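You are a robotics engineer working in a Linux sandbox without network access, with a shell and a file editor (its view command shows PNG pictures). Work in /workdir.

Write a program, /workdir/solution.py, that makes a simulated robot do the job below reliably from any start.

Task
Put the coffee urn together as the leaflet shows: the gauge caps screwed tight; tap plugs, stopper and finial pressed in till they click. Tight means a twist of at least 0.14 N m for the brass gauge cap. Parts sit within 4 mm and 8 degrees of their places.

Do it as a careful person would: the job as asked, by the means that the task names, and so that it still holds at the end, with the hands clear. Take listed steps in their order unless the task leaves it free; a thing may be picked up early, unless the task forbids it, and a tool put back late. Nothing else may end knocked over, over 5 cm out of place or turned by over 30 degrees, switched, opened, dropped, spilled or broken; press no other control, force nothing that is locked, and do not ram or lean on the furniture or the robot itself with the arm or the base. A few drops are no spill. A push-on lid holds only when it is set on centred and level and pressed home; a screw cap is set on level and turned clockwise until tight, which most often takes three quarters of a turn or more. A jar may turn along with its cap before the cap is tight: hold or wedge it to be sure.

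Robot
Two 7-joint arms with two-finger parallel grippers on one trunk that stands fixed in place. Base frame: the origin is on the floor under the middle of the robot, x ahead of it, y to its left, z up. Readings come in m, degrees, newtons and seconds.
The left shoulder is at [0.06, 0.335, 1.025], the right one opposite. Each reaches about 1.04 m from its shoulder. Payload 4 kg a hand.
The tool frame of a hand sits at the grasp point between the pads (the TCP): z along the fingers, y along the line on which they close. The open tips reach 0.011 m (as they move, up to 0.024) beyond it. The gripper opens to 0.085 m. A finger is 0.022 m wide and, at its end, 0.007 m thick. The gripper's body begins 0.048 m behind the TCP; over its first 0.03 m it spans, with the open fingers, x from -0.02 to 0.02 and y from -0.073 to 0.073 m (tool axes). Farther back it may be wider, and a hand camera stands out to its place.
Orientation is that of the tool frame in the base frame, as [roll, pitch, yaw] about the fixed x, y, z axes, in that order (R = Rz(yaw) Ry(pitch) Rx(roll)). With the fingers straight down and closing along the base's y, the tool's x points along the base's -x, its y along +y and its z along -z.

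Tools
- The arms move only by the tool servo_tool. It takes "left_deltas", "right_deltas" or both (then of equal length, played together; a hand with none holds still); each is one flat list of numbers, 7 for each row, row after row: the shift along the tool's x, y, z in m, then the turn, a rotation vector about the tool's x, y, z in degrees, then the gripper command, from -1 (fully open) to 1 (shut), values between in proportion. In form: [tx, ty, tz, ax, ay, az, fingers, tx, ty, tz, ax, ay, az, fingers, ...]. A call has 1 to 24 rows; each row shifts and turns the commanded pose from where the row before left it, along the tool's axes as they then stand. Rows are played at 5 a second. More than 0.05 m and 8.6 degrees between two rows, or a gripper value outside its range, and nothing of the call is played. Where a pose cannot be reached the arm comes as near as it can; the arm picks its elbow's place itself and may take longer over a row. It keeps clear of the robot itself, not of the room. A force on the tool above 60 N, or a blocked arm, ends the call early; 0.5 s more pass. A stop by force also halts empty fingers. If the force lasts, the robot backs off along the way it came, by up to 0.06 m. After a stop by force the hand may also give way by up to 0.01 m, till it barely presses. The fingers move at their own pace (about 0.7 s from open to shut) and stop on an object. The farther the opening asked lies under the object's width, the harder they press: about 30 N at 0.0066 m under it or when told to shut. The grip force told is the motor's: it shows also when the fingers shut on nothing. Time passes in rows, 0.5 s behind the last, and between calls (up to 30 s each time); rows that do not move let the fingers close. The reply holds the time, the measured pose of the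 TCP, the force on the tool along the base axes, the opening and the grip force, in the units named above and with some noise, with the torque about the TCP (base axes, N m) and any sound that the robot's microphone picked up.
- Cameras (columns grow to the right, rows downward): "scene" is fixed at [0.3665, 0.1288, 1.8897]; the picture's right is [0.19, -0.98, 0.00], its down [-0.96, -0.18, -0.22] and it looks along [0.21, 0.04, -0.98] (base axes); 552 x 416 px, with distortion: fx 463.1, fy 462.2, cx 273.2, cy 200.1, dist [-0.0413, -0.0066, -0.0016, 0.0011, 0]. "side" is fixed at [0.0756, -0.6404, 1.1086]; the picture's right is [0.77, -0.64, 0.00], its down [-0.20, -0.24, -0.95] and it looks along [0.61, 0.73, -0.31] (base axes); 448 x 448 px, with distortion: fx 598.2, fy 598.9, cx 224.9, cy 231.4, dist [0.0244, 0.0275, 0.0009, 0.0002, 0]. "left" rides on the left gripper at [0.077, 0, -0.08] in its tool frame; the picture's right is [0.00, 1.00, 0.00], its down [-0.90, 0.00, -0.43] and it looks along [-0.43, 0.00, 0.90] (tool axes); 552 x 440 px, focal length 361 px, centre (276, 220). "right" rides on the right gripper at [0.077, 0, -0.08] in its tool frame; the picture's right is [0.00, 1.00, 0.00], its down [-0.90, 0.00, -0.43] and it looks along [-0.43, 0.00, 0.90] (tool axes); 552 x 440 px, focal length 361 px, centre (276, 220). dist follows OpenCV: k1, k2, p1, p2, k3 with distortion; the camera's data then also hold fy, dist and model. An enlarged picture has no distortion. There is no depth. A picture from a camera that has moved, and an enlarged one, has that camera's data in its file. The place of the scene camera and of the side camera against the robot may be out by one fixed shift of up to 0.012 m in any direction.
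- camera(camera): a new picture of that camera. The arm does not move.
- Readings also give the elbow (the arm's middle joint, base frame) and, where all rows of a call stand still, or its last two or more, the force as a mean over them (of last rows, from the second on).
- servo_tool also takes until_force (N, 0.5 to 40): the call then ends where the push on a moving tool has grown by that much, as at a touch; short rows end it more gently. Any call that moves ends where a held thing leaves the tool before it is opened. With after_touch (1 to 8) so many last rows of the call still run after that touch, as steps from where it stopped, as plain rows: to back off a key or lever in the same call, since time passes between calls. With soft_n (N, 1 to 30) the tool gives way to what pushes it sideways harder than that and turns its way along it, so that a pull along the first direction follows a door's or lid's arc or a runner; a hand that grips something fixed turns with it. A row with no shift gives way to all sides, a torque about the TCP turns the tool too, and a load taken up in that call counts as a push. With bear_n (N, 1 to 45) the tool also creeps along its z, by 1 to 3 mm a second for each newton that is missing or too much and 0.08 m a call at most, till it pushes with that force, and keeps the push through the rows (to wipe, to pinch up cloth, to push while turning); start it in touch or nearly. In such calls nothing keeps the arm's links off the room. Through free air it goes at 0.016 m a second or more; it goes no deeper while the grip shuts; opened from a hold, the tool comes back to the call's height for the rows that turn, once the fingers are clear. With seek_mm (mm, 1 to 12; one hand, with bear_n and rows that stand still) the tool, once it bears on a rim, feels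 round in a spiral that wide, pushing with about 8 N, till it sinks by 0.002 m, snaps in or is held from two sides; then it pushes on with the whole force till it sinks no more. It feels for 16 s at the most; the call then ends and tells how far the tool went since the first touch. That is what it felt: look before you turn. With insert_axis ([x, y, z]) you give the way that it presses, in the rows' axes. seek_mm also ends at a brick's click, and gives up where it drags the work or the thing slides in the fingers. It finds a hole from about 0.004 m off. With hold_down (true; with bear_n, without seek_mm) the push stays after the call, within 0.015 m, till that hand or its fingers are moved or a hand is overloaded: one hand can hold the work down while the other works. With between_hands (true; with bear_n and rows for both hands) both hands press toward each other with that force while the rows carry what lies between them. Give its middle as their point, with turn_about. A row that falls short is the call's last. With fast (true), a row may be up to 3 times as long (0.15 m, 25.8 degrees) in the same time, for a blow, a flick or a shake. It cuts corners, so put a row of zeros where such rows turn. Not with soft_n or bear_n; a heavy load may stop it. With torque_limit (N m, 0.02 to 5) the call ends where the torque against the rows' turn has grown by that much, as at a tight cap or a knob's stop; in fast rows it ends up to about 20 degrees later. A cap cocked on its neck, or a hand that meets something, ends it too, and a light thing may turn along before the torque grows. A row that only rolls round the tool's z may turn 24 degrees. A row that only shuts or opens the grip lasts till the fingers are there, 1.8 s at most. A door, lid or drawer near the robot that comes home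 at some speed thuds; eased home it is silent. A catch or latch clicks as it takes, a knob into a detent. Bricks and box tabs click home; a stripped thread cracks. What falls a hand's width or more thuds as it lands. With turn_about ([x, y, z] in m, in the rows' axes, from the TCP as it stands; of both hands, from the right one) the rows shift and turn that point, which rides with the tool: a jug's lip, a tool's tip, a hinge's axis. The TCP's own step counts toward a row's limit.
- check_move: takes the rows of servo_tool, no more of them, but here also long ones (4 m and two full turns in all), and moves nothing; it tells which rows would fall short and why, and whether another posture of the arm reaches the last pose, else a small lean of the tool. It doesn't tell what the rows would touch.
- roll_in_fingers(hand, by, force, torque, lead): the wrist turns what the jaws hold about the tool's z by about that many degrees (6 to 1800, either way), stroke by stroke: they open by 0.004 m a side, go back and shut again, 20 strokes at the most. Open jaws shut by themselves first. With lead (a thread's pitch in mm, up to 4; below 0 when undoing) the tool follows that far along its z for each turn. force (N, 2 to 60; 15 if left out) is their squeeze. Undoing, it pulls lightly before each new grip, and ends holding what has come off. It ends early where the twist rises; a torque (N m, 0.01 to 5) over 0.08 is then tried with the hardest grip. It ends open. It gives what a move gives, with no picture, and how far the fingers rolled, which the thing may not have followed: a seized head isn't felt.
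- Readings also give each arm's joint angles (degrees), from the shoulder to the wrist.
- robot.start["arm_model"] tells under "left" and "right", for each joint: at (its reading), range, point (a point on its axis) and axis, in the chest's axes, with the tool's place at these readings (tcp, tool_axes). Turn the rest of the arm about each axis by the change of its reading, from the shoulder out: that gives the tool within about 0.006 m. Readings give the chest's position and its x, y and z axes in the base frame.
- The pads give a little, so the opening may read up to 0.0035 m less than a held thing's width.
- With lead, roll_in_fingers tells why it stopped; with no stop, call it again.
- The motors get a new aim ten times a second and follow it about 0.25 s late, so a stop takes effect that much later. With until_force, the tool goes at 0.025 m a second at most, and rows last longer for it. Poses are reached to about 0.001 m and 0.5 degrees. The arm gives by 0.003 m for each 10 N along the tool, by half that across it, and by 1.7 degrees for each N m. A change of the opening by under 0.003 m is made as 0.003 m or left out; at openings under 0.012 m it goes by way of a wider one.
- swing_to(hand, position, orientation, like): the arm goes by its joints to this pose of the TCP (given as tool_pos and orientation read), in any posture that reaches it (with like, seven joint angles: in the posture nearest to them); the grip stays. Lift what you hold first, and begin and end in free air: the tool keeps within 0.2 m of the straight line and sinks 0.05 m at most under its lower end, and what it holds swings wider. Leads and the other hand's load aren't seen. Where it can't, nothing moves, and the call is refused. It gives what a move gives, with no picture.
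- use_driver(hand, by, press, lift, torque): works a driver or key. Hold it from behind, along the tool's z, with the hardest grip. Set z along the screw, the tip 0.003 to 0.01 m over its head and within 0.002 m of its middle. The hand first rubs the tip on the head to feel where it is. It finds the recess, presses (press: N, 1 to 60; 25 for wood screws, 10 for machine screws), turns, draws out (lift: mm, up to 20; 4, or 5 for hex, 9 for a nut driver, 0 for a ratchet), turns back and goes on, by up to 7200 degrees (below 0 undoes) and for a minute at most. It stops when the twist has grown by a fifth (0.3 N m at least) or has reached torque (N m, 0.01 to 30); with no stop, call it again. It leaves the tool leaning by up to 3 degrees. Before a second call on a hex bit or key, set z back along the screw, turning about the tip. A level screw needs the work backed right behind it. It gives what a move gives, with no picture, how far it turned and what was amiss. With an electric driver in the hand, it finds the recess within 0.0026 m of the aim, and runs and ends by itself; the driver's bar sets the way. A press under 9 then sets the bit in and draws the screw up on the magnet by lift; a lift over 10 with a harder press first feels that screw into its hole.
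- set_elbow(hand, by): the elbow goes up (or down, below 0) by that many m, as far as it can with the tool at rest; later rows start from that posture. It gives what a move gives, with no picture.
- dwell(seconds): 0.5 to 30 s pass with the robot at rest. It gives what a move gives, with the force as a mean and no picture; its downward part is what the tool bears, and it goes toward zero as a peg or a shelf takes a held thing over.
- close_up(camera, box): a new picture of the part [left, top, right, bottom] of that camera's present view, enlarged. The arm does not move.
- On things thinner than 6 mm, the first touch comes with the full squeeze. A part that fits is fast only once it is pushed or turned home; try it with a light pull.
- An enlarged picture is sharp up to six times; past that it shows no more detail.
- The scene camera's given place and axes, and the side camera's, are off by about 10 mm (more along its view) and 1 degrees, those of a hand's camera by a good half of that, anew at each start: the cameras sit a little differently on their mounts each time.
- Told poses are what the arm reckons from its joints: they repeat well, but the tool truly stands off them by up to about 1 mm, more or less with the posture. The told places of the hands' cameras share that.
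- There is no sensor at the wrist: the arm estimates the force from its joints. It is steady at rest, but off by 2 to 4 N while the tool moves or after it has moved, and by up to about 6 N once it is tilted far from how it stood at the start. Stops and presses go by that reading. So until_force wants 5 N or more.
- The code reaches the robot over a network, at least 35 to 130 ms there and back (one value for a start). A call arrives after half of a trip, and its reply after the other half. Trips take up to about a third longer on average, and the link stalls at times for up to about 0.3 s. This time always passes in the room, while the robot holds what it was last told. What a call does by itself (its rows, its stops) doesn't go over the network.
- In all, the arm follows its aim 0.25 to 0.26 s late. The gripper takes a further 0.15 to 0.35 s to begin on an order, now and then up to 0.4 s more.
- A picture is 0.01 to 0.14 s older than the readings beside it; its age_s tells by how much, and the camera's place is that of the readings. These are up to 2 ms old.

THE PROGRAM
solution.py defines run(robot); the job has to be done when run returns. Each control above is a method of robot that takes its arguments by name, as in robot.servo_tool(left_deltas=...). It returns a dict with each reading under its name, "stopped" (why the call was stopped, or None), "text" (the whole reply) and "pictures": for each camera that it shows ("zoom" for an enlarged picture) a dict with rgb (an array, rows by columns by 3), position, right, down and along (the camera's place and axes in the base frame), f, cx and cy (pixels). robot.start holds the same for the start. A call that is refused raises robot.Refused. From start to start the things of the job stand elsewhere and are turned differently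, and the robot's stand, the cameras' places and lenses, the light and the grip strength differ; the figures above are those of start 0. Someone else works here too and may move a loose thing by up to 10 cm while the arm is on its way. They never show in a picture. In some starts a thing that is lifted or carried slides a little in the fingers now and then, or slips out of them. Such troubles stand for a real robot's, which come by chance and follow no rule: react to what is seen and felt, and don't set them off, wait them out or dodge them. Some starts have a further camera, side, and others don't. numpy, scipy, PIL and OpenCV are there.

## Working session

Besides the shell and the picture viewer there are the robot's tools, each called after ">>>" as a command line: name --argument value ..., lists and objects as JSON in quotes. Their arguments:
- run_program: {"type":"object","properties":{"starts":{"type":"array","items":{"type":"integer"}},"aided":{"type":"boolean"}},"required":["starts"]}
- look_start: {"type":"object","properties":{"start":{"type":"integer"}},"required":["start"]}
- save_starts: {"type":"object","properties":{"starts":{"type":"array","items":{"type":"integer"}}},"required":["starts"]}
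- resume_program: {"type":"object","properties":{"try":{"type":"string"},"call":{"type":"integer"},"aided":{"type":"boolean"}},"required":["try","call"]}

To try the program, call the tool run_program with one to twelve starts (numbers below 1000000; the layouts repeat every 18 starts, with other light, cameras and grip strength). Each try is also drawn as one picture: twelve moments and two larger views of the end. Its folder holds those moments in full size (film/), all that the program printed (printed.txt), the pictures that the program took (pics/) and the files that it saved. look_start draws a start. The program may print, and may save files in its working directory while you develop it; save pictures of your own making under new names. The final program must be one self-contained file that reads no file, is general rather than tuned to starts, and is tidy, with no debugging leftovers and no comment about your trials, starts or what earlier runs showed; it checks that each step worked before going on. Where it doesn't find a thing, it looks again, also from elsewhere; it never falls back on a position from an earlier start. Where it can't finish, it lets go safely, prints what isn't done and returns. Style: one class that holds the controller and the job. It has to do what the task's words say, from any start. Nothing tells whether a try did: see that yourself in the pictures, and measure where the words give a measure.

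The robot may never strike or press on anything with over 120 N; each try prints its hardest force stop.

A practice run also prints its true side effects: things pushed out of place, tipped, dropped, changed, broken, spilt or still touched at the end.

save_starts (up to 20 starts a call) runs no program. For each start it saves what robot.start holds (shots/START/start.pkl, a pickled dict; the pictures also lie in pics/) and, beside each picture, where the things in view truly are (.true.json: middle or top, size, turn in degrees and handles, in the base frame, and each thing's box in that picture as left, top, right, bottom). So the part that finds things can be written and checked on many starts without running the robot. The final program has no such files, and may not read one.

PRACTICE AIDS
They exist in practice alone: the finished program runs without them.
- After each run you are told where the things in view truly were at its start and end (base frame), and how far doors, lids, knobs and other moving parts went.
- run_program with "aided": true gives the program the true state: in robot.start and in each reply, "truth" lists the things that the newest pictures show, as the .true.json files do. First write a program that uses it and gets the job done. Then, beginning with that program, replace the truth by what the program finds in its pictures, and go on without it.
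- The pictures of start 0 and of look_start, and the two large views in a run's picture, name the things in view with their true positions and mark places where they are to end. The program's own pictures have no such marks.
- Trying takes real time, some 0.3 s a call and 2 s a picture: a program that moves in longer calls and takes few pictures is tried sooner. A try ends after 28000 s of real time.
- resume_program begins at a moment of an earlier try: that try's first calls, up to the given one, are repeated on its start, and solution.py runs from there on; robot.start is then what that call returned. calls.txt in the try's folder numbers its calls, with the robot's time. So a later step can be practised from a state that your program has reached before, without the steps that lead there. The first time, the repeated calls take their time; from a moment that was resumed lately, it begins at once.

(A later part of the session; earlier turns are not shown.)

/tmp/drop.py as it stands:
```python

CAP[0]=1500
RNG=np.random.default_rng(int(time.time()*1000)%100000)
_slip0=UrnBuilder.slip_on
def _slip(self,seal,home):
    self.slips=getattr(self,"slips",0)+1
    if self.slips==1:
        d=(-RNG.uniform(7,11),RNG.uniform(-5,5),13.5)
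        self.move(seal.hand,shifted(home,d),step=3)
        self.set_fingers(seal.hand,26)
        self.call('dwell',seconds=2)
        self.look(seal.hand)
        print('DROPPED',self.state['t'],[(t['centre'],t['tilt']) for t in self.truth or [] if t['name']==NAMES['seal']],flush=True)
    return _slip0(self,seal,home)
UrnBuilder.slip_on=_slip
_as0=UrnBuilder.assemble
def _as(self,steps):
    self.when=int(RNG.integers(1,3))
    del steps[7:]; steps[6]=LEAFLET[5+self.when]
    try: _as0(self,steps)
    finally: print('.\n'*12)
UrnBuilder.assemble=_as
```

>>> run_program --starts '[221,227,231,232,233,234,235,236,237,238,239,240]'

```text
start 221: the program ran to its end; ended at 930 s after 528 calls; force stops 0; side effects: none; picture: runs/089_start221/film.png
truly, at the start (base frame, m): inner coffee pot middle [0.769, 0.302, 0.78], turned -85.0 degrees; brass filter basket middle [0.716, 0.489, 0.75], turned -117.0 degrees; water spreader middle [0.564, 0.444, 0.733], turned -74.0 degrees; domed urn lid middle [0.869, -0.16, 0.765], turned -66.0 degrees; urn drip tray middle [0.541, 0.278, 0.73], turned -93.0 degrees; black drip grid middle [0.649, 0.281, 0.734], turned -86.0 degrees; gauge glass middle [0.64, -0.14, 0.777], turned -99.0 degrees; orange gauge seal middle [0.563, -0.053, 0.724], turned -104.0 degrees; gauge glass middle [0.632, -0.186, 0.777], turned -99.0 degrees; orange gauge seal middle [0.541, -0.136, 0.724], turned -74.0 degrees; brass finial middle [0.736, -0.083, 0.738], turned -107.0 degrees; brass gauge cap middle [0.645, -0.064, 0.734], turned -58.0 degrees; blue tap plug middle [0.624, -0.235, 0.748], turned -99.0 degrees; brass gauge cap middle [0.545, -0.201, 0.734], turned -94.0 degrees; red tap plug middle [0.615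, -0.291, 0.748], turned -99.0 degrees; black filler stopper middle [0.556, -0.317, 0.734], turned -105.0 degrees
truly, at the end (base frame, m): inner coffee pot middle [0.718, 0.109, 0.87], turned -101.0 degrees; brass filter basket middle [0.718, 0.109, 0.915], turned -148.0 degrees; water spreader middle [0.717, 0.109, 0.936], turned -99.0 degrees; domed urn lid middle [0.718, 0.11, 0.955], turned -51.0 degrees; urn drip tray middle [0.567, 0.109, 0.734], turned -90.0 degrees; black drip grid middle [0.567, 0.108, 0.742], turned -90.0 degrees; gauge glass middle [0.623, 0.15, 0.875], turned -75.0 degrees; orange gauge seal middle [0.623, 0.15, 0.919], turned -104.0 degrees; gauge glass middle [0.623, 0.07, 0.875], turned -90.0 degrees; orange gauge seal middle [0.623, 0.07, 0.919], turned -59.0 degrees; brass finial middle [0.718, 0.11, 1.009], turned -93.0 degrees; brass gauge cap middle [0.623, 0.07, 0.92], turned -58.0 degrees; blue tap plug middle [0.567, 0.15, 0.832], turned -88.0 degrees; brass gauge cap middle [0.623, 0.15, 0.92], turned -63.0 degrees; red tap plug middle [0.567, 0.07, 0.831], turned -90.0 degrees; black filler stopper middle [0.717, 0.011, 0.908], turned -74.0 degrees
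Trying again: the tray is not where it was.
The coffee urn is put together.

start 227: the program ran to its end; ended at 866 s after 520 calls; force stops 0; side effects: none; picture: runs/089_start227/film.png
truly, at the start (base frame, m): inner coffee pot middle [0.774, 0.278, 0.78], turned -87.0 degrees; brass filter basket middle [0.699, 0.459, 0.75], turned -83.0 degrees; water spreader middle [0.566, 0.482, 0.733], turned -101.0 degrees; domed urn lid middle [0.831, -0.251, 0.765], turned -114.0 degrees; urn drip tray middle [0.544, 0.32, 0.73], turned -79.0 degrees; black drip grid middle [0.651, 0.293, 0.734], turned -90.0 degrees; gauge glass middle [0.648, -0.155, 0.777], turned -94.0 degrees; orange gauge seal middle [0.553, -0.051, 0.724], turned -108.0 degrees; gauge glass middle [0.644, -0.202, 0.777], turned -94.0 degrees; orange gauge seal middle [0.553, -0.098, 0.724], turned -72.0 degrees; brass finial middle [0.738, -0.122, 0.738], turned -57.0 degrees; brass gauge cap middle [0.645, -0.064, 0.734], turned -103.0 degrees; blue tap plug middle [0.641, -0.252, 0.748], turned -94.0 degrees; brass gauge cap middle [0.563, -0.153, 0.734], turned -120.0 degrees; red tap plug middle [0.636, -0.307, 0.748], turned -94.0 degrees; black filler stopper middle [0.537, -0.267, 0.734], turned -51.0 degrees
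truly, at the end (base frame, m): inner coffee pot middle [0.718, 0.11, 0.87], turned -103.0 degrees; brass filter basket middle [0.716, 0.11, 0.915], turned -115.0 degrees; water spreader middle [0.717, 0.11, 0.936], turned -131.0 degrees; domed urn lid middle [0.718, 0.11, 0.955], turned -84.0 degrees; urn drip tray middle [0.566, 0.11, 0.734], turned -90.0 degrees; black drip grid middle [0.566, 0.11, 0.742], turned -90.0 degrees; gauge glass middle [0.623, 0.07, 0.875], turned -75.0 degrees; orange gauge seal middle [0.623, 0.15, 0.919], turned -89.0 degrees; gauge glass middle [0.622, 0.15, 0.875], turned -59.0 degrees; orange gauge seal middle [0.623, 0.07, 0.919], turned -44.0 degrees; brass finial middle [0.718, 0.11, 1.009], turned -43.0 degrees; brass gauge cap middle [0.623, 0.07, 0.92], turned -103.0 degrees; blue tap plug middle [0.567, 0.15, 0.831], turned -90.0 degrees; brass gauge cap middle [0.623, 0.15, 0.92], turned -89.0 degrees; red tap plug middle [0.567, 0.07, 0.831], turned -90.0 degrees; black filler stopper middle [0.717, 0.011, 0.908], turned 54.0 degrees
The coffee urn is put together.

start 231: the program ran to its end; ended at 860 s after 513 calls; force stops 0; side effects: none; picture: runs/089_start231/film.png
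truly, at the start (base frame, m): inner coffee pot middle [0.762, 0.296, 0.78], turned -89.0 degrees; brass filter basket middle [0.718, 0.487, 0.75], turned -88.0 degrees; water spreader middle [0.587, 0.495, 0.733], turned -108.0 degrees; domed urn lid middle [0.851, -0.157, 0.765], turned -94.0 degrees; urn drip tray middle [0.534, 0.289, 0.73], turned -89.0 degrees; black drip grid middle [0.631, 0.282, 0.734], turned -95.0 degrees; gauge glass middle [0.652, -0.136, 0.777], turned -91.0 degrees; orange gauge seal middle [0.559, -0.052, 0.724], turned -97.0 degrees; gauge glass middle [0.652, -0.183, 0.777], turned -91.0 degrees; orange gauge seal middle [0.508, -0.052, 0.724], turned -81.0 degrees; brass finial middle [0.726, -0.089, 0.738], turned -55.0 degrees; brass gauge cap middle [0.608, -0.061, 0.734], turned -73.0 degrees; blue tap plug middle [0.651, -0.233, 0.748], turned -91.0 degrees; brass gauge cap middle [0.589, -0.175, 0.734], turned -110.0 degrees; red tap plug middle [0.65, -0.289, 0.748], turned -91.0 degrees; black filler stopper middle [0.521, -0.273, 0.734], turned -113.0 degrees
truly, at the end (base frame, m): inner coffee pot middle [0.717, 0.11, 0.87], turned -106.0 degrees; brass filter basket middle [0.717, 0.11, 0.915], turned -117.0 degrees; water spreader middle [0.717, 0.11, 0.936], turned -138.0 degrees; domed urn lid middle [0.717, 0.11, 0.955], turned -76.0 degrees; urn drip tray middle [0.566, 0.109, 0.734], turned -90.0 degrees; black drip grid middle [0.567, 0.11, 0.742], turned -90.0 degrees; gauge glass middle [0.623, 0.069, 0.875], turned -74.0 degrees; orange gauge seal middle [0.623, 0.15, 0.919], turned -89.0 degrees; gauge glass middle [0.623, 0.15, 0.875], turned -60.0 degrees; orange gauge seal middle [0.623, 0.07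, 0.919], turned -74.0 degrees; brass finial middle [0.717, 0.11, 1.009], turned -41.0 degrees; brass gauge cap middle [0.623, 0.07, 0.92], turned -74.0 degrees; blue tap plug middle [0.567, 0.15, 0.831], turned -90.0 degrees; brass gauge cap middle [0.623, 0.15, 0.92], turned -95.0 degrees; red tap plug middle [0.567, 0.07, 0.831], turned -90.0 degrees; black filler stopper middle [0.717, 0.011, 0.908], turned -97.0 degrees
The coffee urn is put together.

start 232: the program ran to its end; ended at 908 s after 511 calls; force stops 0; side effects: none; picture: runs/089_start232/film.png
truly, at the start (base frame, m): inner coffee pot middle [0.777, 0.278, 0.78], turned -91.0 degrees; brass filter basket middle [0.712, 0.458, 0.75], turned -118.0 degrees; water spreader middle [0.546, 0.477, 0.733], turned -91.0 degrees; domed urn lid middle [0.886, -0.196, 0.765], turned -122.0 degrees; urn drip tray middle [0.552, 0.32, 0.73], turned -92.0 degrees; black drip grid middle [0.648, 0.277, 0.734], turned -83.0 degrees; gauge glass middle [0.615, -0.112, 0.777], turned -84.0 degrees; orange gauge seal middle [0.563, -0.036, 0.724], turned -108.0 degrees; gauge glass middle [0.619, -0.159, 0.777], turned -84.0 degrees; orange gauge seal middle [0.539, -0.118, 0.724], turned -111.0 degrees; brass finial middle [0.86, -0.037, 0.738], turned -114.0 degrees; brass gauge cap middle [0.647, -0.054, 0.734], turned -90.0 degrees; blue tap plug middle [0.624, -0.209, 0.748], turned -84.0 degrees; brass gauge cap middle [0.541, -0.173, 0.734], turned -74.0 degrees; red tap plug middle [0.63, -0.264, 0.748], turned -84.0 degrees; black filler stopper middle [0.545, -0.24, 0.734], turned -81.0 degrees
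truly, at the end (base frame, m): inner coffee pot middle [0.716, 0.11, 0.87], turned -108.0 degrees; brass filter basket middle [0.717, 0.109, 0.915], turned -133.0 degrees; water spreader middle [0.717, 0.11, 0.936], turned -122.0 degrees; domed urn lid middle [0.718, 0.11, 0.955], turned -106.0 degrees; urn drip tray middle [0.566, 0.109, 0.734], turned -90.0 degrees; black drip grid middle [0.567, 0.11, 0.742], turned -91.0 degrees; gauge glass middle [0.623, 0.15, 0.875], turned -60.0 degrees; orange gauge seal middle [0.623, 0.15, 0.919], turned -103.0 degrees; gauge glass middle [0.623, 0.07, 0.875], turned -76.0 degrees; orange gauge seal middle [0.623, 0.07, 0.919], turned -146.0 degrees; brass finial middle [0.718, 0.11, 1.009], turned -103.0 degrees; brass gauge cap middle [0.623, 0.07, 0.92], turned -89.0 degrees; blue tap plug middle [0.567, 0.15, 0.831], turned -90.0 degrees; brass gauge cap middle [0.623, 0.15, 0.92], turned -58.0 degrees; red tap plug middle [0.567, 0.07, 0.831], turned -90.0 degrees; black filler stopper middle [0.717, 0.011, 0.908], turned 25.0 degrees
The coffee urn is put together.

start 233: the program ran to its end; ended at 1188 s after 701 calls; force stops 0; side effects: none; picture: runs/089_start233/film.png
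truly, at the start (base frame, m): inner coffee pot middle [0.778, 0.317, 0.78], turned -91.0 degrees; brass filter basket middle [0.716, 0.493, 0.75], turned -61.0 degrees; water spreader middle [0.554, 0.478, 0.733], turned -76.0 degrees; domed urn lid middle [0.843, -0.197, 0.765], turned -110.0 degrees; urn drip tray middle [0.542, 0.325, 0.73], turned -88.0 degrees; black drip grid middle [0.643, 0.31, 0.734], turned -90.0 degrees; gauge glass middle [0.644, -0.06, 0.777], turned -89.0 degrees; orange gauge seal middle [0.596, -0.133, 0.724], turned -88.0 degrees; gauge glass middle [0.645, -0.107, 0.777], turned -89.0 degrees; orange gauge seal middle [0.583, -0.041, 0.724], turned -83.0 degrees; brass finial middle [0.707, -0.066, 0.738], turned -97.0 degrees; brass gauge cap middle [0.551, -0.138, 0.734], turned -97.0 degrees; blue tap plug middle [0.646, -0.157, 0.748], turned -89.0 degrees; brass gauge cap middle [0.561, -0.2, 0.734], turned -113.0 degrees; red tap plug middle [0.647, -0.213, 0.748], turned -89.0 degrees; black filler stopper middle [0.661, -0.293, 0.734], turned -103.0 degrees
truly, at the end (base frame, m): inner coffee pot middle [0.715, 0.11, 0.87], turned -107.0 degrees; brass filter basket middle [0.715, 0.111, 0.915], turned -107.0 degrees; water spreader middle [0.715, 0.11, 0.936], turned -106.0 degrees; domed urn lid middle [0.715, 0.11, 0.955], turned -96.0 degrees; urn drip tray middle [0.564, 0.111, 0.734], turned -90.0 degrees; black drip grid middle [0.563, 0.112, 0.742], turned -90.0 degrees; gauge glass middle [0.62, 0.071, 0.875], turned -88.0 degrees; orange gauge seal middle [0.621, 0.151, 0.919], turned -63.0 degrees; gauge glass middle [0.621, 0.152, 0.875], turned -63.0 degrees; orange gauge seal middle [0.62, 0.071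, 0.919], turned 36.0 degrees; brass finial middle [0.715, 0.11, 1.009], turned -98.0 degrees; brass gauge cap middle [0.621, 0.151, 0.92], turned -76.0 degrees; blue tap plug middle [0.565, 0.152, 0.831], turned -91.0 degrees; brass gauge cap middle [0.621, 0.071, 0.92], turned -39.0 degrees; red tap plug middle [0.565, 0.072, 0.831], turned -90.0 degrees; black filler stopper middle [0.714, 0.011, 0.908], turned -32.0 degrees
Trying again: the seal does not sit as it should.
Trying again: the cap does not sit as it should.
Trying again: the cap is not where it was.
Trying again: the cap is not where it was.
Trying again: the cap has to be taken anew.
Trying again: the stopper is not where it was.
The coffee urn is put together.

start 234: the program ran to its end; ended at 916 s after 558 calls; force stops 0; side effects: none; picture: runs/089_start234/film.png
truly, at the start (base frame, m): inner coffee pot middle [0.769, 0.288, 0.78], turned -90.0 degrees; brass filter basket middle [0.785, 0.478, 0.75], turned -98.0 degrees; water spreader middle [0.597, 0.505, 0.733], turned -81.0 degrees; domed urn lid middle [0.835, -0.137, 0.765], turned -102.0 degrees; urn drip tray middle [0.545, 0.327, 0.73], turned -81.0 degrees; black drip grid middle [0.65, 0.311, 0.734], turned -90.0 degrees; gauge glass middle [0.648, -0.075, 0.777], turned -95.0 degrees; orange gauge seal middle [0.552, -0.048, 0.724], turned -111.0 degrees; gauge glass middle [0.645, -0.122, 0.777], turned -95.0 degrees; orange gauge seal middle [0.546, -0.117, 0.724], turned -94.0 degrees; brass finial middle [0.718, -0.119, 0.738], turned -112.0 degrees; brass gauge cap middle [0.536, -0.157, 0.734], turned -94.0 degrees; blue tap plug middle [0.641, -0.172, 0.748], turned -95.0 degrees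; brass gauge cap middle [0.52, -0.212, 0.734], turned -87.0 degrees; red tap plug middle [0.636, -0.228, 0.748], turned -95.0 degrees; black filler stopper middle [0.549, -0.276, 0.734], turned -121.0 degrees
truly, at the end (base frame, m): inner coffee pot middle [0.717, 0.111, 0.87], turned -106.0 degrees; brass filter basket middle [0.717, 0.11, 0.915], turned -128.0 degrees; water spreader middle [0.717, 0.11, 0.936], turned -112.0 degrees; domed urn lid middle [0.718, 0.11, 0.955], turned -92.0 degrees; urn drip tray middle [0.566, 0.11, 0.734], turned -90.0 degrees; black drip grid middle [0.567, 0.11, 0.742], turned -90.0 degrees; gauge glass middle [0.623, 0.15, 0.875], turned -74.0 degrees; orange gauge seal middle [0.623, 0.15, 0.919], turned -90.0 degrees; gauge glass middle [0.622, 0.07, 0.875], turned -90.0 degrees; orange gauge seal middle [0.623, 0.07, 0.919], turned -106.0 degrees; brass finial middle [0.718, 0.11, 1.009], turned -102.0 degrees; brass gauge cap middle [0.623, 0.15, 0.92], turned -64.0 degrees; blue tap plug middle [0.567, 0.15, 0.831], turned -91.0 degrees; brass gauge cap middle [0.623, 0.07, 0.92], turned -86.0 degrees; red tap plug middle [0.567, 0.07, 0.831], turned -90.0 degrees; black filler stopper middle [0.717, 0.011, 0.908], turned -20.0 degrees
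Trying again: the grid has slipped out of the fingers.
Trying again: the right hand did not get where it should: stopped in row 11 (right hand): the held thing left the tool; the commanded pose is now the measured one.
Trying again: the lid has slipped out of the fingers.
The coffee urn is put together.

start 235: the program ran to its end; ended at 1166 s after 746 calls; force stops 0; side effects: none; picture: runs/089_start235/film.png
truly, at the start (base frame, m): inner coffee pot middle [0.876, 0.182, 0.78], turned -89.0 degrees; brass filter basket middle [0.776, 0.385, 0.75], turned -89.0 degrees; water spreader middle [0.655, 0.482, 0.733], turned -78.0 degrees; domed urn lid middle [0.763, -0.241, 0.765], turned -94.0 degrees; urn drip tray middle [0.542, 0.284, 0.73], turned -100.0 degrees; black drip grid middle [0.641, 0.293, 0.734], turned -91.0 degrees; gauge glass middle [0.639, -0.094, 0.777], turned -95.0 degrees; orange gauge seal middle [0.621, -0.035, 0.724], turned -85.0 degrees; gauge glass middle [0.635, -0.141, 0.777], turned -95.0 degrees; orange gauge seal middle [0.538, -0.106, 0.724], turned -99.0 degrees; brass finial middle [0.789, -0.045, 0.738], turned -83.0 degrees; brass gauge cap middle [0.547, -0.154, 0.734], turned -95.0 degrees; blue tap plug middle [0.631, -0.191, 0.748], turned -95.0 degrees; brass gauge cap middle [0.511, -0.222, 0.734], turned -93.0 degrees; red tap plug middle [0.626, -0.247, 0.748], turned -95.0 degrees; black filler stopper middle [0.554, -0.304, 0.734], turned -91.0 degrees
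truly, at the end (base frame, m): inner coffee pot middle [0.717, 0.111, 0.87], turned -105.0 degrees; brass filter basket middle [0.716, 0.109, 0.915], turned -104.0 degrees; water spreader middle [0.717, 0.111, 0.936], turned -108.0 degrees; domed urn lid middle [0.718, 0.11, 0.955], turned -75.0 degrees; urn drip tray middle [0.566, 0.109, 0.734], turned -90.0 degrees; black drip grid middle [0.566, 0.108, 0.742], turned -90.0 degrees; gauge glass middle [0.624, 0.15, 0.875], turned -90.0 degrees; orange gauge seal middle [0.623, 0.07, 0.919], turned -16.0 degrees; gauge glass middle [0.623, 0.069, 0.875], turned -90.0 degrees; orange gauge seal middle [0.623, 0.15, 0.919], turned -107.0 degrees; brass finial middle [0.718, 0.11, 1.009], turned -100.0 degrees; brass gauge cap middle [0.623, 0.15, 0.92], turned -80.0 degrees; blue tap plug middle [0.567, 0.15, 0.831], turned -90.0 degrees; brass gauge cap middle [0.623, 0.07, 0.92], turned -48.0 degrees; red tap plug middle [0.567, 0.07, 0.831], turned -90.0 degrees; black filler stopper middle [0.717, 0.011, 0.908], turned -61.0 degrees
Trying again: the seal got stuck on the end of the glass.
Trying again: the seal has to be taken anew.
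Trying again: the seal got stuck on the end of the glass.
Trying again: the seal has to be taken anew.
Trying again: the seal does not sit as it should.
Trying again: the seal is not where it was.
Trying again: the seal has to be taken anew.
Trying again: the seal is not where it was.
The coffee urn is put together.

start 236: the program ran to its end; ended at 976 s after 565 calls; force stops 0; side effects: none; picture: runs/089_start236/film.png
truly, at the start (base frame, m): inner coffee pot middle [0.77, 0.292, 0.78], turned -79.0 degrees; brass filter basket middle [0.727, 0.444, 0.75], turned -88.0 degrees; water spreader middle [0.555, 0.441, 0.733], turned -91.0 degrees; domed urn lid middle [0.877, -0.22, 0.765], turned -84.0 degrees; urn drip tray middle [0.545, 0.302, 0.73], turned -88.0 degrees; black drip grid middle [0.646, 0.277, 0.734], turned -91.0 degrees; gauge glass middle [0.637, -0.046, 0.777], turned -85.0 degrees; orange gauge seal middle [0.564, -0.053, 0.724], turned -100.0 degrees; gauge glass middle [0.641, -0.093, 0.777], turned -85.0 degrees; orange gauge seal middle [0.504, -0.082, 0.724], turned -85.0 degrees; brass finial middle [0.714, -0.048, 0.738], turned -71.0 degrees; brass gauge cap middle [0.534, -0.146, 0.734], turned -122.0 degrees; blue tap plug middle [0.645, -0.143, 0.748], turned -85.0 degrees; brass gauge cap middle [0.518, -0.198, 0.734], turned -104.0 degrees; red tap plug middle [0.65, -0.199, 0.748], turned -85.0 degrees; black filler stopper middle [0.572, -0.203, 0.734], turned -105.0 degrees
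truly, at the end (base frame, m): inner coffee pot middle [0.717, 0.11, 0.87], turned -94.0 degrees; brass filter basket middle [0.717, 0.11, 0.915], turned -118.0 degrees; water spreader middle [0.717, 0.11, 0.936], turned -122.0 degrees; domed urn lid middle [0.718, 0.11, 0.955], turned -73.0 degrees; urn drip tray middle [0.566, 0.11, 0.734], turned -90.0 degrees; black drip grid middle [0.567, 0.109, 0.742], turned -90.0 degrees; gauge glass middle [0.623, 0.069, 0.875], turned -75.0 degrees; orange gauge seal middle [0.623, 0.149, 0.919], turned -60.0 degrees; gauge glass middle [0.623, 0.149, 0.875], turned -60.0 degrees; orange gauge seal middle [0.623, 0.07, 0.919], turned -75.0 degrees; brass finial middle [0.718, 0.11, 1.009], turned -72.0 degrees; brass gauge cap middle [0.623, 0.149, 0.92], turned -107.0 degrees; blue tap plug middle [0.567, 0.149, 0.831], turned -91.0 degrees; brass gauge cap middle [0.623, 0.069, 0.92], turned -59.0 degrees; red tap plug middle [0.567, 0.069, 0.831], turned -91.0 degrees; black filler stopper middle [0.717, 0.011, 0.908], turned -14.0 degrees
Trying again: the tray has slipped out of the fingers.
Trying again: the fingers did not get round the seal.
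The coffee urn is put together.

start 237: the program ran to its end; ended at 986 s after 574 calls; force stops 0; side effects: none; picture: runs/089_start237/film.png
truly, at the start (base frame, m): inner coffee pot middle [0.767, 0.283, 0.78], turned -97.0 degrees; brass filter basket middle [0.746, 0.466, 0.75], turned -83.0 degrees; water spreader middle [0.554, 0.451, 0.733], turned -66.0 degrees; domed urn lid middle [0.848, -0.133, 0.765], turned -87.0 degrees; urn drip tray middle [0.553, 0.282, 0.73], turned -93.0 degrees; black drip grid middle [0.645, 0.3, 0.734], turned -90.0 degrees; gauge glass middle [0.651, -0.047, 0.777], turned -89.0 degrees; orange gauge seal middle [0.56, -0.052, 0.724], turned -119.0 degrees; gauge glass middle [0.652, -0.094, 0.777], turned -89.0 degrees; orange gauge seal middle [0.519, -0.081, 0.724], turned -83.0 degrees; brass finial middle [0.713, -0.086, 0.738], turned -114.0 degrees; brass gauge cap middle [0.533, -0.16, 0.734], turned -80.0 degrees; blue tap plug middle [0.652, -0.144, 0.748], turned -89.0 degrees; brass gauge cap middle [0.653, -0.276, 0.734], turned -96.0 degrees; red tap plug middle [0.653, -0.2, 0.748], turned -89.0 degrees; black filler stopper middle [0.524, -0.211, 0.734], turned -90.0 degrees
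truly, at the end (base frame, m): inner coffee pot middle [0.715, 0.11, 0.87], turned -112.0 degrees; brass filter basket middle [0.716, 0.11, 0.915], turned -114.0 degrees; water spreader middle [0.717, 0.11, 0.936], turned -96.0 degrees; domed urn lid middle [0.716, 0.109, 0.955], turned -72.0 degrees; urn drip tray middle [0.566, 0.109, 0.734], turned -90.0 degrees; black drip grid middle [0.567, 0.109, 0.742], turned -90.0 degrees; gauge glass middle [0.623, 0.15, 0.875], turned -75.0 degrees; orange gauge seal middle [0.622, 0.07, 0.919], turned -136.0 degrees; gauge glass middle [0.623, 0.07, 0.875], turned -75.0 degrees; orange gauge seal middle [0.623, 0.15, 0.919], turned -61.0 degrees; brass finial middle [0.716, 0.109, 1.009], turned -103.0 degrees; brass gauge cap middle [0.623, 0.07, 0.92], turned -79.0 degrees; blue tap plug middle [0.567, 0.15, 0.831], turned -90.0 degrees; brass gauge cap middle [0.623, 0.15, 0.92], turned -51.0 degrees; red tap plug middle [0.567, 0.07, 0.831], turned -90.0 degrees; black filler stopper middle [0.717, 0.011, 0.908], turned 15.0 degrees
Trying again: the seal does not sit as it should.
Trying again: the seal has to be taken anew.
The coffee urn is put together.

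start 238: the program ran to its end; ended at 990 s after 582 calls; force stops 0; side effects: none; picture: runs/089_start238/film.png
truly, at the start (base frame, m): inner coffee pot middle [0.764, 0.279, 0.78], turned -90.0 degrees; brass filter basket middle [0.765, 0.427, 0.75], turned -98.0 degrees; water spreader middle [0.563, 0.498, 0.733], turned -76.0 degrees; domed urn lid middle [0.85, -0.247, 0.765], turned -62.0 degrees; urn drip tray middle [0.543, 0.313, 0.73], turned -82.0 degrees; black drip grid middle [0.647, 0.304, 0.734], turned -94.0 degrees; gauge glass middle [0.606, -0.133, 0.777], turned -89.0 degrees; orange gauge seal middle [0.512, -0.062, 0.724], turned -86.0 degrees; gauge glass middle [0.607, -0.18, 0.777], turned -89.0 degrees; orange gauge seal middle [0.548, -0.124, 0.724], turned -64.0 degrees; brass finial middle [0.593, -0.077, 0.738], turned -74.0 degrees; brass gauge cap middle [0.665, -0.201, 0.734], turned -108.0 degrees; blue tap plug middle [0.608, -0.23, 0.748], turned -89.0 degrees; brass gauge cap middle [0.536, -0.234, 0.734], turned -99.0 degrees; red tap plug middle [0.608, -0.286, 0.748], turned -89.0 degrees; black filler stopper middle [0.519, -0.287, 0.734], turned -91.0 degrees
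truly, at the end (base frame, m): inner coffee pot middle [0.717, 0.111, 0.87], turned -106.0 degrees; brass filter basket middle [0.716, 0.11, 0.915], turned -114.0 degrees; water spreader middle [0.716, 0.11, 0.936], turned -117.0 degrees; domed urn lid middle [0.717, 0.11, 0.955], turned -32.0 degrees; urn drip tray middle [0.566, 0.11, 0.734], turned -90.0 degrees; black drip grid middle [0.566, 0.11, 0.742], turned -90.0 degrees; gauge glass middle [0.623, 0.07, 0.875], turned -75.0 degrees; orange gauge seal middle [0.623, 0.07, 0.919], turned -76.0 degrees; gauge glass middle [0.623, 0.151, 0.875], turned -60.0 degrees; orange gauge seal middle [0.623, 0.15, 0.919], turned -57.0 degrees; brass finial middle [0.717, 0.11, 1.009], turned -104.0 degrees; brass gauge cap middle [0.623, 0.15, 0.92], turned -91.0 degrees; blue tap plug middle [0.567, 0.15, 0.831], turned -91.0 degrees; brass gauge cap middle [0.623, 0.07, 0.92], turned -84.0 degrees; red tap plug middle [0.567, 0.07, 0.831], turned -93.0 degrees; black filler stopper middle [0.717, 0.011, 0.908], turned 30.0 degrees
Trying again: the seal got stuck on the end of the glass.
Trying again: the seal has to be taken anew.
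Trying again: the left hand did not get where it should: stopped in row 7 (left hand): the held thing left the tool; the commanded pose is now the measured one.
Trying again: the spreader has slipped out of the fingers.
The coffee urn is put together.

start 239: the program ran to its end; ended at 957 s after 594 calls; force stops 0; side effects: none; picture: runs/089_start239/film.png
truly, at the start (base frame, m): inner coffee pot middle [0.769, 0.302, 0.78], turned -85.0 degrees; brass filter basket middle [0.716, 0.489, 0.75], turned -117.0 degrees; water spreader middle [0.564, 0.444, 0.733], turned -74.0 degrees; domed urn lid middle [0.869, -0.16, 0.765], turned -66.0 degrees; urn drip tray middle [0.541, 0.278, 0.73], turned -93.0 degrees; black drip grid middle [0.649, 0.281, 0.734], turned -86.0 degrees; gauge glass middle [0.64, -0.14, 0.777], turned -99.0 degrees; orange gauge seal middle [0.563, -0.053, 0.724], turned -104.0 degrees; gauge glass middle [0.632, -0.186, 0.777], turned -99.0 degrees; orange gauge seal middle [0.541, -0.136, 0.724], turned -74.0 degrees; brass finial middle [0.736, -0.083, 0.738], turned -107.0 degrees; brass gauge cap middle [0.645, -0.064, 0.734], turned -58.0 degrees; blue tap plug middle [0.624, -0.235, 0.748], turned -99.0 degrees; brass gauge cap middle [0.545, -0.201, 0.734], turned -94.0 degrees; red tap plug middle [0.615, -0.291, 0.748], turned -99.0 degrees; black filler stopper middle [0.556, -0.317, 0.734], turned -105.0 degrees
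truly, at the end (base frame, m): inner coffee pot middle [0.718, 0.11, 0.87], turned -101.0 degrees; brass filter basket middle [0.717, 0.109, 0.915], turned -162.0 degrees; water spreader middle [0.717, 0.11, 0.936], turned -104.0 degrees; domed urn lid middle [0.718, 0.11, 0.955], turned -48.0 degrees; urn drip tray middle [0.567, 0.11, 0.734], turned -90.0 degrees; black drip grid middle [0.567, 0.11, 0.742], turned -90.0 degrees; gauge glass middle [0.623, 0.15, 0.875], turned -75.0 degrees; orange gauge seal middle [0.623, 0.15, 0.919], turned -104.0 degrees; gauge glass middle [0.623, 0.069, 0.875], turned -90.0 degrees; orange gauge seal middle [0.623, 0.07, 0.919], turned -89.0 degrees; brass finial middle [0.718, 0.11, 1.009], turned -101.0 degrees; brass gauge cap middle [0.623, 0.07, 0.92], turned -43.0 degrees; blue tap plug middle [0.567, 0.15, 0.831], turned -89.0 degrees; brass gauge cap middle [0.623, 0.15, 0.92], turned -62.0 degrees; red tap plug middle [0.567, 0.07, 0.831], turned -89.0 degrees; black filler stopper middle [0.717, 0.011, 0.908], turned -88.0 degrees
Trying again: the seal is not where it was.
Trying again: the seal got stuck on the end of the glass.
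Trying again: the seal has to be taken anew.
Trying again: the lid has slipped out of the fingers.
The coffee urn is put together.

start 240: the program ran to its end; ended at 909 s after 556 calls; force stops 0; side effects: none; picture: runs/089_start240/film.png
truly, at the start (base frame, m): inner coffee pot middle [0.763, 0.29, 0.78], turned -84.0 degrees; brass filter basket middle [0.767, 0.482, 0.75], turned -89.0 degrees; water spreader middle [0.569, 0.508, 0.733], turned -118.0 degrees; domed urn lid middle [0.859, -0.139, 0.765], turned -94.0 degrees; urn drip tray middle [0.542, 0.329, 0.73], turned -91.0 degrees; black drip grid middle [0.642, 0.287, 0.734], turned -86.0 degrees; gauge glass middle [0.621, -0.125, 0.777], turned -84.0 degrees; orange gauge seal middle [0.552, -0.045, 0.724], turned -95.0 degrees; gauge glass middle [0.625, -0.172, 0.777], turned -84.0 degrees; orange gauge seal middle [0.516, -0.041, 0.724], turned -92.0 degrees; brass finial middle [0.619, -0.045, 0.738], turned -61.0 degrees; brass gauge cap middle [0.509, -0.095, 0.734], turned -92.0 degrees; blue tap plug middle [0.63, -0.222, 0.748], turned -84.0 degrees; brass gauge cap middle [0.561, -0.214, 0.734], turned -92.0 degrees; red tap plug middle [0.636, -0.278, 0.748], turned -84.0 degrees; black filler stopper middle [0.565, -0.311, 0.734], turned -89.0 degrees
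truly, at the end (base frame, m): inner coffee pot middle [0.716, 0.11, 0.87], turned -101.0 degrees; brass filter basket middle [0.717, 0.11, 0.915], turned -118.0 degrees; water spreader middle [0.717, 0.11, 0.936], turned -148.0 degrees; domed urn lid middle [0.717, 0.11, 0.955], turned -79.0 degrees; urn drip tray middle [0.566, 0.11, 0.734], turned -90.0 degrees; black drip grid middle [0.567, 0.109, 0.742], turned -90.0 degrees; gauge glass middle [0.623, 0.15, 0.875], turned -60.0 degrees; orange gauge seal middle [0.623, 0.07, 0.919], turned -106.0 degrees; gauge glass middle [0.623, 0.069, 0.875], turned -75.0 degrees; orange gauge seal middle [0.623, 0.15, 0.919], turned -99.0 degrees; brass finial middle [0.717, 0.11, 1.009], turned -61.0 degrees; brass gauge cap middle [0.623, 0.07, 0.92], turned -91.0 degrees; blue tap plug middle [0.567, 0.15, 0.831], turned -90.0 degrees; brass gauge cap middle [0.623, 0.15, 0.92], turned -59.0 degrees; red tap plug middle [0.567, 0.07, 0.831], turned -90.0 degrees; black filler stopper middle [0.717, 0.011, 0.908], turned 15.0 degrees
Trying again: the seal got stuck on the end of the glass.
Trying again: the seal has to be taken anew.
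The coffee urn is put together.
```

View /workdir/runs/089_start233/film.png

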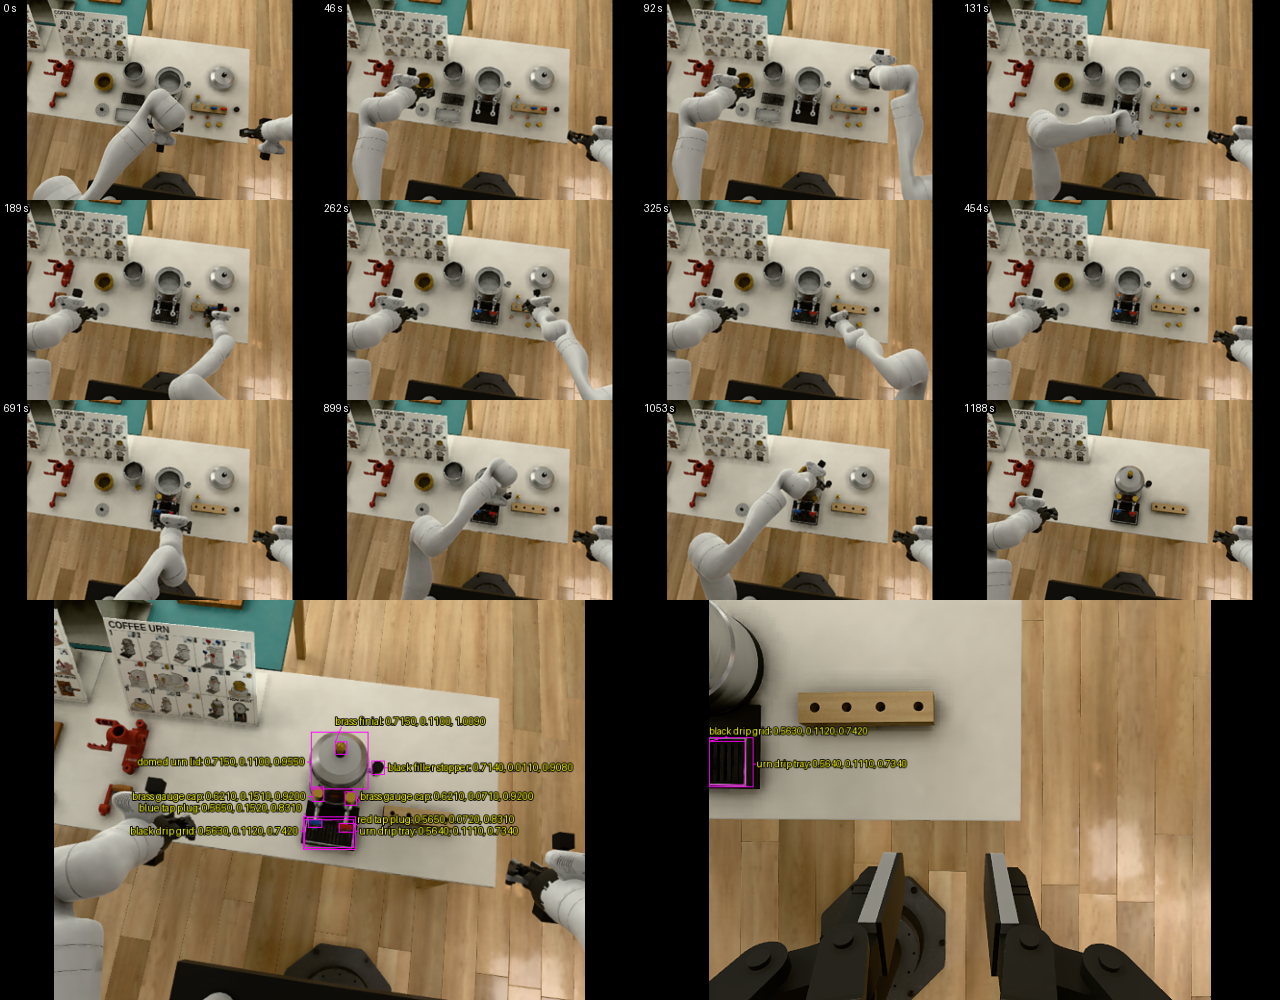

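View /workdir/runs/089_start235/film.png

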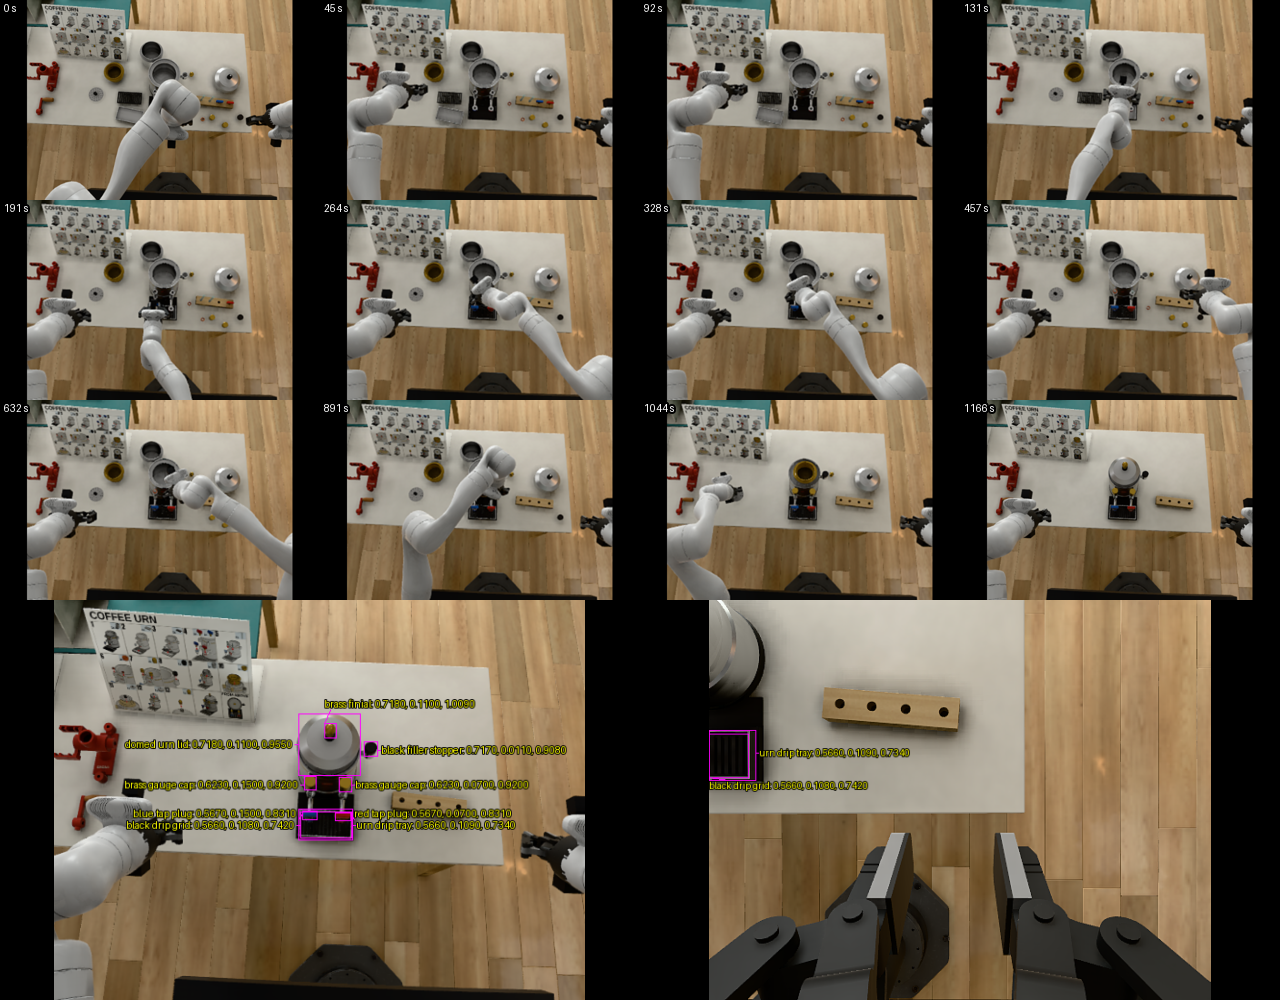

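```bash
cd /workdir; ls runs/089_start233; cmp solution.py /tmp/solution_ctx17.py && echo same; for d in runs/089_start*; do echo -n "$d "; grep -c roll_in_fingers $d/calls.txt; done; grep -n roll_in_fingers runs/089_start233/calls.txt | cut -c1-300; grep -n -i -E "start [0-9]|trial|debug|open\(|pickle|truth|TODO" solution.py | head
```

```text
calls.txt
film
film.png
pics
printed.txt
solution.py
same
runs/089_start221 4
runs/089_start227 4
runs/089_start231 4
runs/089_start232 4
runs/089_start233 4
runs/089_start234 4
runs/089_start235 4
runs/089_start236 4
runs/089_start237 4
runs/089_start238 4
runs/089_start239 4
runs/089_start240 4
413:413 654.8 s roll_in_fingers
414:414 681.1 s roll_in_fingers
519:519 898.5 s roll_in_fingers
520:520 926.4 s roll_in_fingers
658:        trials = [nudged(pose, np.r_[0, 0, 0, turn * k / max(count, 1)], pivot) for k in range(-count, count + 1)]
659:        scores = np.array([agreement(view, form, trial, shifts, step, others) for trial in trials])
661:        pose = trials[best] @ pose_of(shifts[shift])
744:    def contrast(trial, shifts, inset):
745:        inside, outside = (pixels(view, trial, finger_edges(width, way) + shifts[:, None]) for way in (inset, -inset))
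752:        trials = [nudged(pose, np.r_[0, 0, 0, sight * turn]) for turn in turns]
753:        scores = np.array([contrast(trial, shifts, inset) for trial in trials])
755:        pose = trials[best] @ pose_of(shifts[shift])
785:    trials = [shifted(pose, sight / sight[2] * depth) for depth in depths]
786:    fits = [refine([second], form, trial, [0.4, 0.4, 0.1, 0, 0, 0], others, reaches=(0.5,)) for trial in trials]
```

```bash
cd /workdir; cat runs/089_start233/printed.txt; ls runs/089_start233/pics | awk -F_ '$1>=360 && $1<=520' | grep png | tr '\n' ' '; echo; cat tools/pp.py; ls dev; cat tools/build.sh
```

```text
Trying again: the seal does not sit as it should.
Trying again: the cap does not sit as it should.
Trying again: the cap is not where it was.
Trying again: the cap is not where it was.
Trying again: the cap has to be taken anew.
Trying again: the stopper is not where it was.
The coffee urn is put together.
360_left.png 362_left.png 368_right.png 371_right.png 376_right.png 379_right.png 381_right.png 391_right.png 393_right.png 396_right.png 398_right.png 401_right.png 402_zoom.png 403_zoom.png 404_zoom.png 405_zoom.png 406_zoom.png 410_right.png 411_zoom.png 414_right.png 415_zoom.png 418_right.png 419_zoom.png 422_right.png 427_right.png 431_right.png 433_right.png 439_right.png 447_right.png 449_right.png 454_left.png 464_left.png 467_left.png 470_left.png 471_zoom.png 472_zoom.png 473_zoom.png 474_zoom.png 475_zoom.png 478_left.png 479_zoom.png 482_left.png 485_left.png 486_zoom.png 487_zoom.png 488_zoom.png 489_zoom.png 490_zoom.png 493_left.png 494_zoom.png 498_left.png 501_left.png 502_zoom.png 503_zoom.png 504_zoom.png 505_zoom.png 506_zoom.png 507_zoom.png 510_left.png 511_zoom.png 514_left.png 519_left.png 
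import sys,glob,cv2,numpy as np,os
run=sys.argv[1]; names=[a for a in sys.argv[2:] if '=' not in a]; o=dict(a.split('=') for a in sys.argv[2:] if '=' in a)
c=int(o.get('c',5)); s=float(o.get('s',.5)); fs=[]
al=sorted(glob.glob(f'/workdir/runs/{run}/pics/*.png'),key=lambda f:int(os.path.basename(f).split('_')[0]))
for n in names:
    a,b=(map(int,n.split(':')) if ':' in n else (int(n),int(n)))
    fs+=[f for f in al if a<=int(os.path.basename(f).split('_')[0])<=b and (':' not in n or 'zoom' not in f)]
ims=[]
for f in fs:
    im=cv2.resize(cv2.imread(f),(int(552*s),int(440*s)),interpolation=cv2.INTER_AREA); cv2.putText(im,os.path.basename(f)[:-4],(2,12),0,.4,(0,255,255)); ims.append(im)
ims+=[ims[0]*0]*(-len(ims)%c); cv2.imwrite('/workdir/v/a.png',np.vstack([np.hstack(ims[i:i+c]) for i in range(0,len(ims),c)]))
b2.py
ba.py
base.py
c1.py
c2.py
c3.py
c4.py
c5.py
c6.py
cal.pkl
cal2.pkl
cal3.pkl
cal_data.py
cal_test.py
cams0.pkl
cf1.py
d1.py
drop.py
e1.py
e2.py
e3.py
e4.py
ed.py
f1.py
f2.py
f3.py
ff1.py
ff2.py
ff3.py
g1.py
g2.py
g3.py
g4.py
g5.py
geo.py
gl1.py
gr1.py
gr2.py
h1.py
h2.py
h3.py
hooks.py
lg.py
m1.py
m2.py
m3.py
m4.py
m5.py
m6.py
mount.py
mount2.py
n1.py
n2.py
n3.py
n4.py
n5.py
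n6.py
n7.py
n8.py
o1.py
o2.py
off.py
p1.py
p2.py
p3.py
q1.py
q2.py
r1.py
s1.py
seal_exp.py
seal_exp2.py
sim.py
t1.py
t2.py
t3.py
t4.py
t5.py
t6.py
t7.py
truth0.pkl
u1.py
u2.py
u3.py
urn0.pkl
urn1.pkl
urn2.pkl
x0.py
x1.py
x2.py
y1.py
#!/bin/bash
cd /workdir
if [ "$1" = final ]; then cat src/[a-e]_*.py | grep -v '#DEV' > solution.py; else cat src/[a-e]_*.py dev/hooks.py $1 > solution.py; fi
python3 -c "import ast;ast.parse(open('/workdir/solution.py').read())" && wc -l solution.py
```

```bash
cd /workdir; python3 tools/pp.py 089_start233 379:501 c=6 s=0.45; cat dev/hooks.py; cat dev/drop.py
```

```text
# ---- development hooks
import pickle, time, contextlib, traceback
np.set_printoptions(precision=2, suppress=True, linewidth=200)
NAMES={'pot':'inner coffee pot','basket':'brass filter basket','spreader':'water spreader','lid':'domed urn lid','tray':'urn drip tray','grid':'black drip grid','glass':'gauge glass','seal':'orange gauge seal','finial':'brass finial','cap':'brass gauge cap','blue plug':'blue tap plug','red plug':'red tap plug','stopper':'black filler stopper'}
HALF={'pot':60,'basket':30.5,'spreader':13,'lid':45,'tray':10,'grid':14,'glass':52,'seal':4.5,'finial':18.5,'cap':14,'blue plug':21,'red plug':21,'stopper':14}
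def _fmt(x):
    if isinstance(x,(float,np.floating)): return f'{x:.2f}'
    if isinstance(x,np.ndarray): return '['+' '.join(f'{v:.1f}' for v in x.ravel())+']'
    if isinstance(x,(list,tuple)): return '('+' '.join(_fmt(v) for v in x)+')'
    return str(x)
def _note(self,*a): print('  ',*[_fmt(x) for x in a],flush=True)
def _trace(self,hand,goal,r,tag=''):
    T=self.tool(hand); e=''
    if goal is not None: e='e'+_fmt(T[:3,3]-goal[:3,3])+_fmt(Rotation.from_matrix(T[:3,:3]@goal[:3,:3].T).as_rotvec(degrees=True))
    extra=[l[:150] for l in r['text'].split('\n') if l.strip() and not l.startswith(('left_','right_','chest','t:')) and 'joints allow' not in l]
    print(f"#{self.n} t={r['t']:.0f} {hand[0]}{tag} {_fmt(T[:3,3])} {e} F{_fmt(np.array(r[hand+'_wrist_force']))} w={self.width(hand):.1f} g={r[hand+'_gripper_force']} j={np.round(r[hand+'_joint angles']).astype(int).tolist()} {extra or ''}".replace(', ',','),flush=True)
def _keep(self,view):
    view.index=len(self.views); view.marks=[]; view.truth=self.truth; view.width=self.width(view.hand); view.n=self.n; view.white=self.whites[view.hand]; view.things=[altered(t) for t in self.things]; view.table=self.table; self.views.append(SimpleNamespace(**{k:v for k,v in vars(view).items() if k not in('tone','smooth','fields','hues')})); print(f'   pic {view.index} #{self.n}')
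def _mark(self,view,form,pose,others,q):
    view.marks.append(([k for k,f in [*SHAPES.items(),*FALLEN_SHAPES.items()] if f is form][0],pose,q,pixels(view,pose,outline(view,form,pose,6*pixel_size(view,pose),others)[0]).astype(np.float32)))
def _true(self,kind,pose,rel=False):
    c=[t for t in self.truth or [] if t['name']==NAMES.get(kind)]
    if not c: return ''
    mid=apply(pose,(0,0,HALF[kind])); t=min(c,key=lambda t:np.linalg.norm(np.array(t['centre'])*1000-mid)); p=np.array(t['centre'])*1000
    return f"| true-est {_fmt(p-mid)} tilt {abs(round(t['tilt']-lean_of(pose))) if lean_of(pose)>20 else min(t['tilt'],180-t['tilt']) if kind in REVERSIBLE else t['tilt']}"+(f" at {_fmt(p-(717,110,720))} z {_fmt(np.array(t['foot_top_z'])*1000-720)} yaw {t['yaw']}" if rel else '')
_call=UrnBuilder.call
CAP=[1500]
def _call2(self,control,**k):
    if time.time()-self.began>CAP[0]: raise KeyboardInterrupt('time cap')
    t=time.time(); r=_call(self,control,**k); self.n+=1
    s=self.spent.setdefault(control,[0,0]); s[0]+=1; s[1]+=time.time()-t
    if r.get('truth'): self.truth=r['truth']
    return r
UrnBuilder.note=_note; UrnBuilder.trace=_trace; UrnBuilder.keep=_keep; UrnBuilder.mark=_mark; UrnBuilder.true=_true; UrnBuilder.call=_call2
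def run(robot):
    b=UrnBuilder(robot); b.views=[]; b.began=time.time(); b.n=0; b.spent={}; b.truth=robot.start.get('truth'); t=time.time()
    with open('out.txt','w') as f, contextlib.redirect_stdout(f):
        try: b.build()
        except (Exception,KeyboardInterrupt): print(traceback.format_exc())
        print('spent',{k:(v[0],round(v[1])) for k,v in b.spent.items()},round(time.time()-t),'cpu',round(time.process_time()))
        pickle.dump([{**{k:v for k,v in vars(v).items() if k not in('tone','smooth','fields','hues','gripper','rgb')},'png':cv2.imencode('.png',v.rgb)[1]} for v in b.views],open('log.pkl','wb'))
    print(*[l[:200] for l in open('out.txt').read().split('\n') if l and not l.startswith(('#','  '))][-12:],sep='\n')

# ---- forced drops
import random
DROPS={}
FUSE=(3,22)
_call3=UrnBuilder.call
def _call4(self,control,**k):
    part=self.held
    if control=='servo_tool' and part is not None and DROPS.get(part.kind) and 'until_force' not in k and 'bear_n' not in k:
        h=part.hand; key=h+'_deltas'
        if key in k:
            rows=np.array(k[key]).reshape(-1,7)
            if not hasattr(part,'fuse'): part.fuse=self.rng.randint(*FUSE)
            if np.abs(rows[:,:3]).max()>1e-4:
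                if part.fuse<len(rows):
                    DROPS[part.kind]-=1; i=part.fuse; del part.fuse
                    rows=rows[:i+3].copy(); rows[max(i-1,0):,6]=1-(max(self.width(h),part.grip.width)+4)/42.5
                    rows=np.r_[rows,[[0]*6+[rows[-1,6]]]]
                    _call3(self,control,**{key:rows[:24].ravel().tolist()})
                    r=_call3(self,control,**{key:[0.]*6+[1-self.fingers[h]/42.5]})
                    self.note('!','forced drop',part.kind,self.tool(h)[:3,3])
                    return {**r,'stopped':'the held thing left the tool'}
                part.fuse-=len(rows)
    return _call3(self,control,**k)
UrnBuilder.call=_call4
_init=UrnBuilder.__init__
def _init2(self,robot):
    _init(self,robot); self.rng=random.Random(int(abs(robot.start['left_tool_pos'][0]*1e5)+np.asarray(robot.start['pictures']['left']['rgb']).sum()))
UrnBuilder.__init__=_init2
_persist=UrnBuilder.persist
def _persist2(self,attempts,step,*a):
    try: return _persist(self,attempts,step,*a)
    except Exception as e:
        if step.__name__!='put_in' or not isinstance(e,(RuntimeError,LookupError)) or isinstance(e,(KeyError,IndexError)): raise
        print('GAVE UP',a[0],e)
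        for t in self.truth:
            if t['name']==NAMES[a[0]]: print('TRUE',t['name'],t['centre'],t['tilt'],t['yaw'])
        if self.held: self.withdraw(self.held.hand,0)
        self.held=None
        self.skip=True
        return SimpleNamespace(kind='none')
UrnBuilder.persist=_persist2
_tighten=UrnBuilder.tighten
UrnBuilder.tighten=lambda self,cap,attempt: None
```

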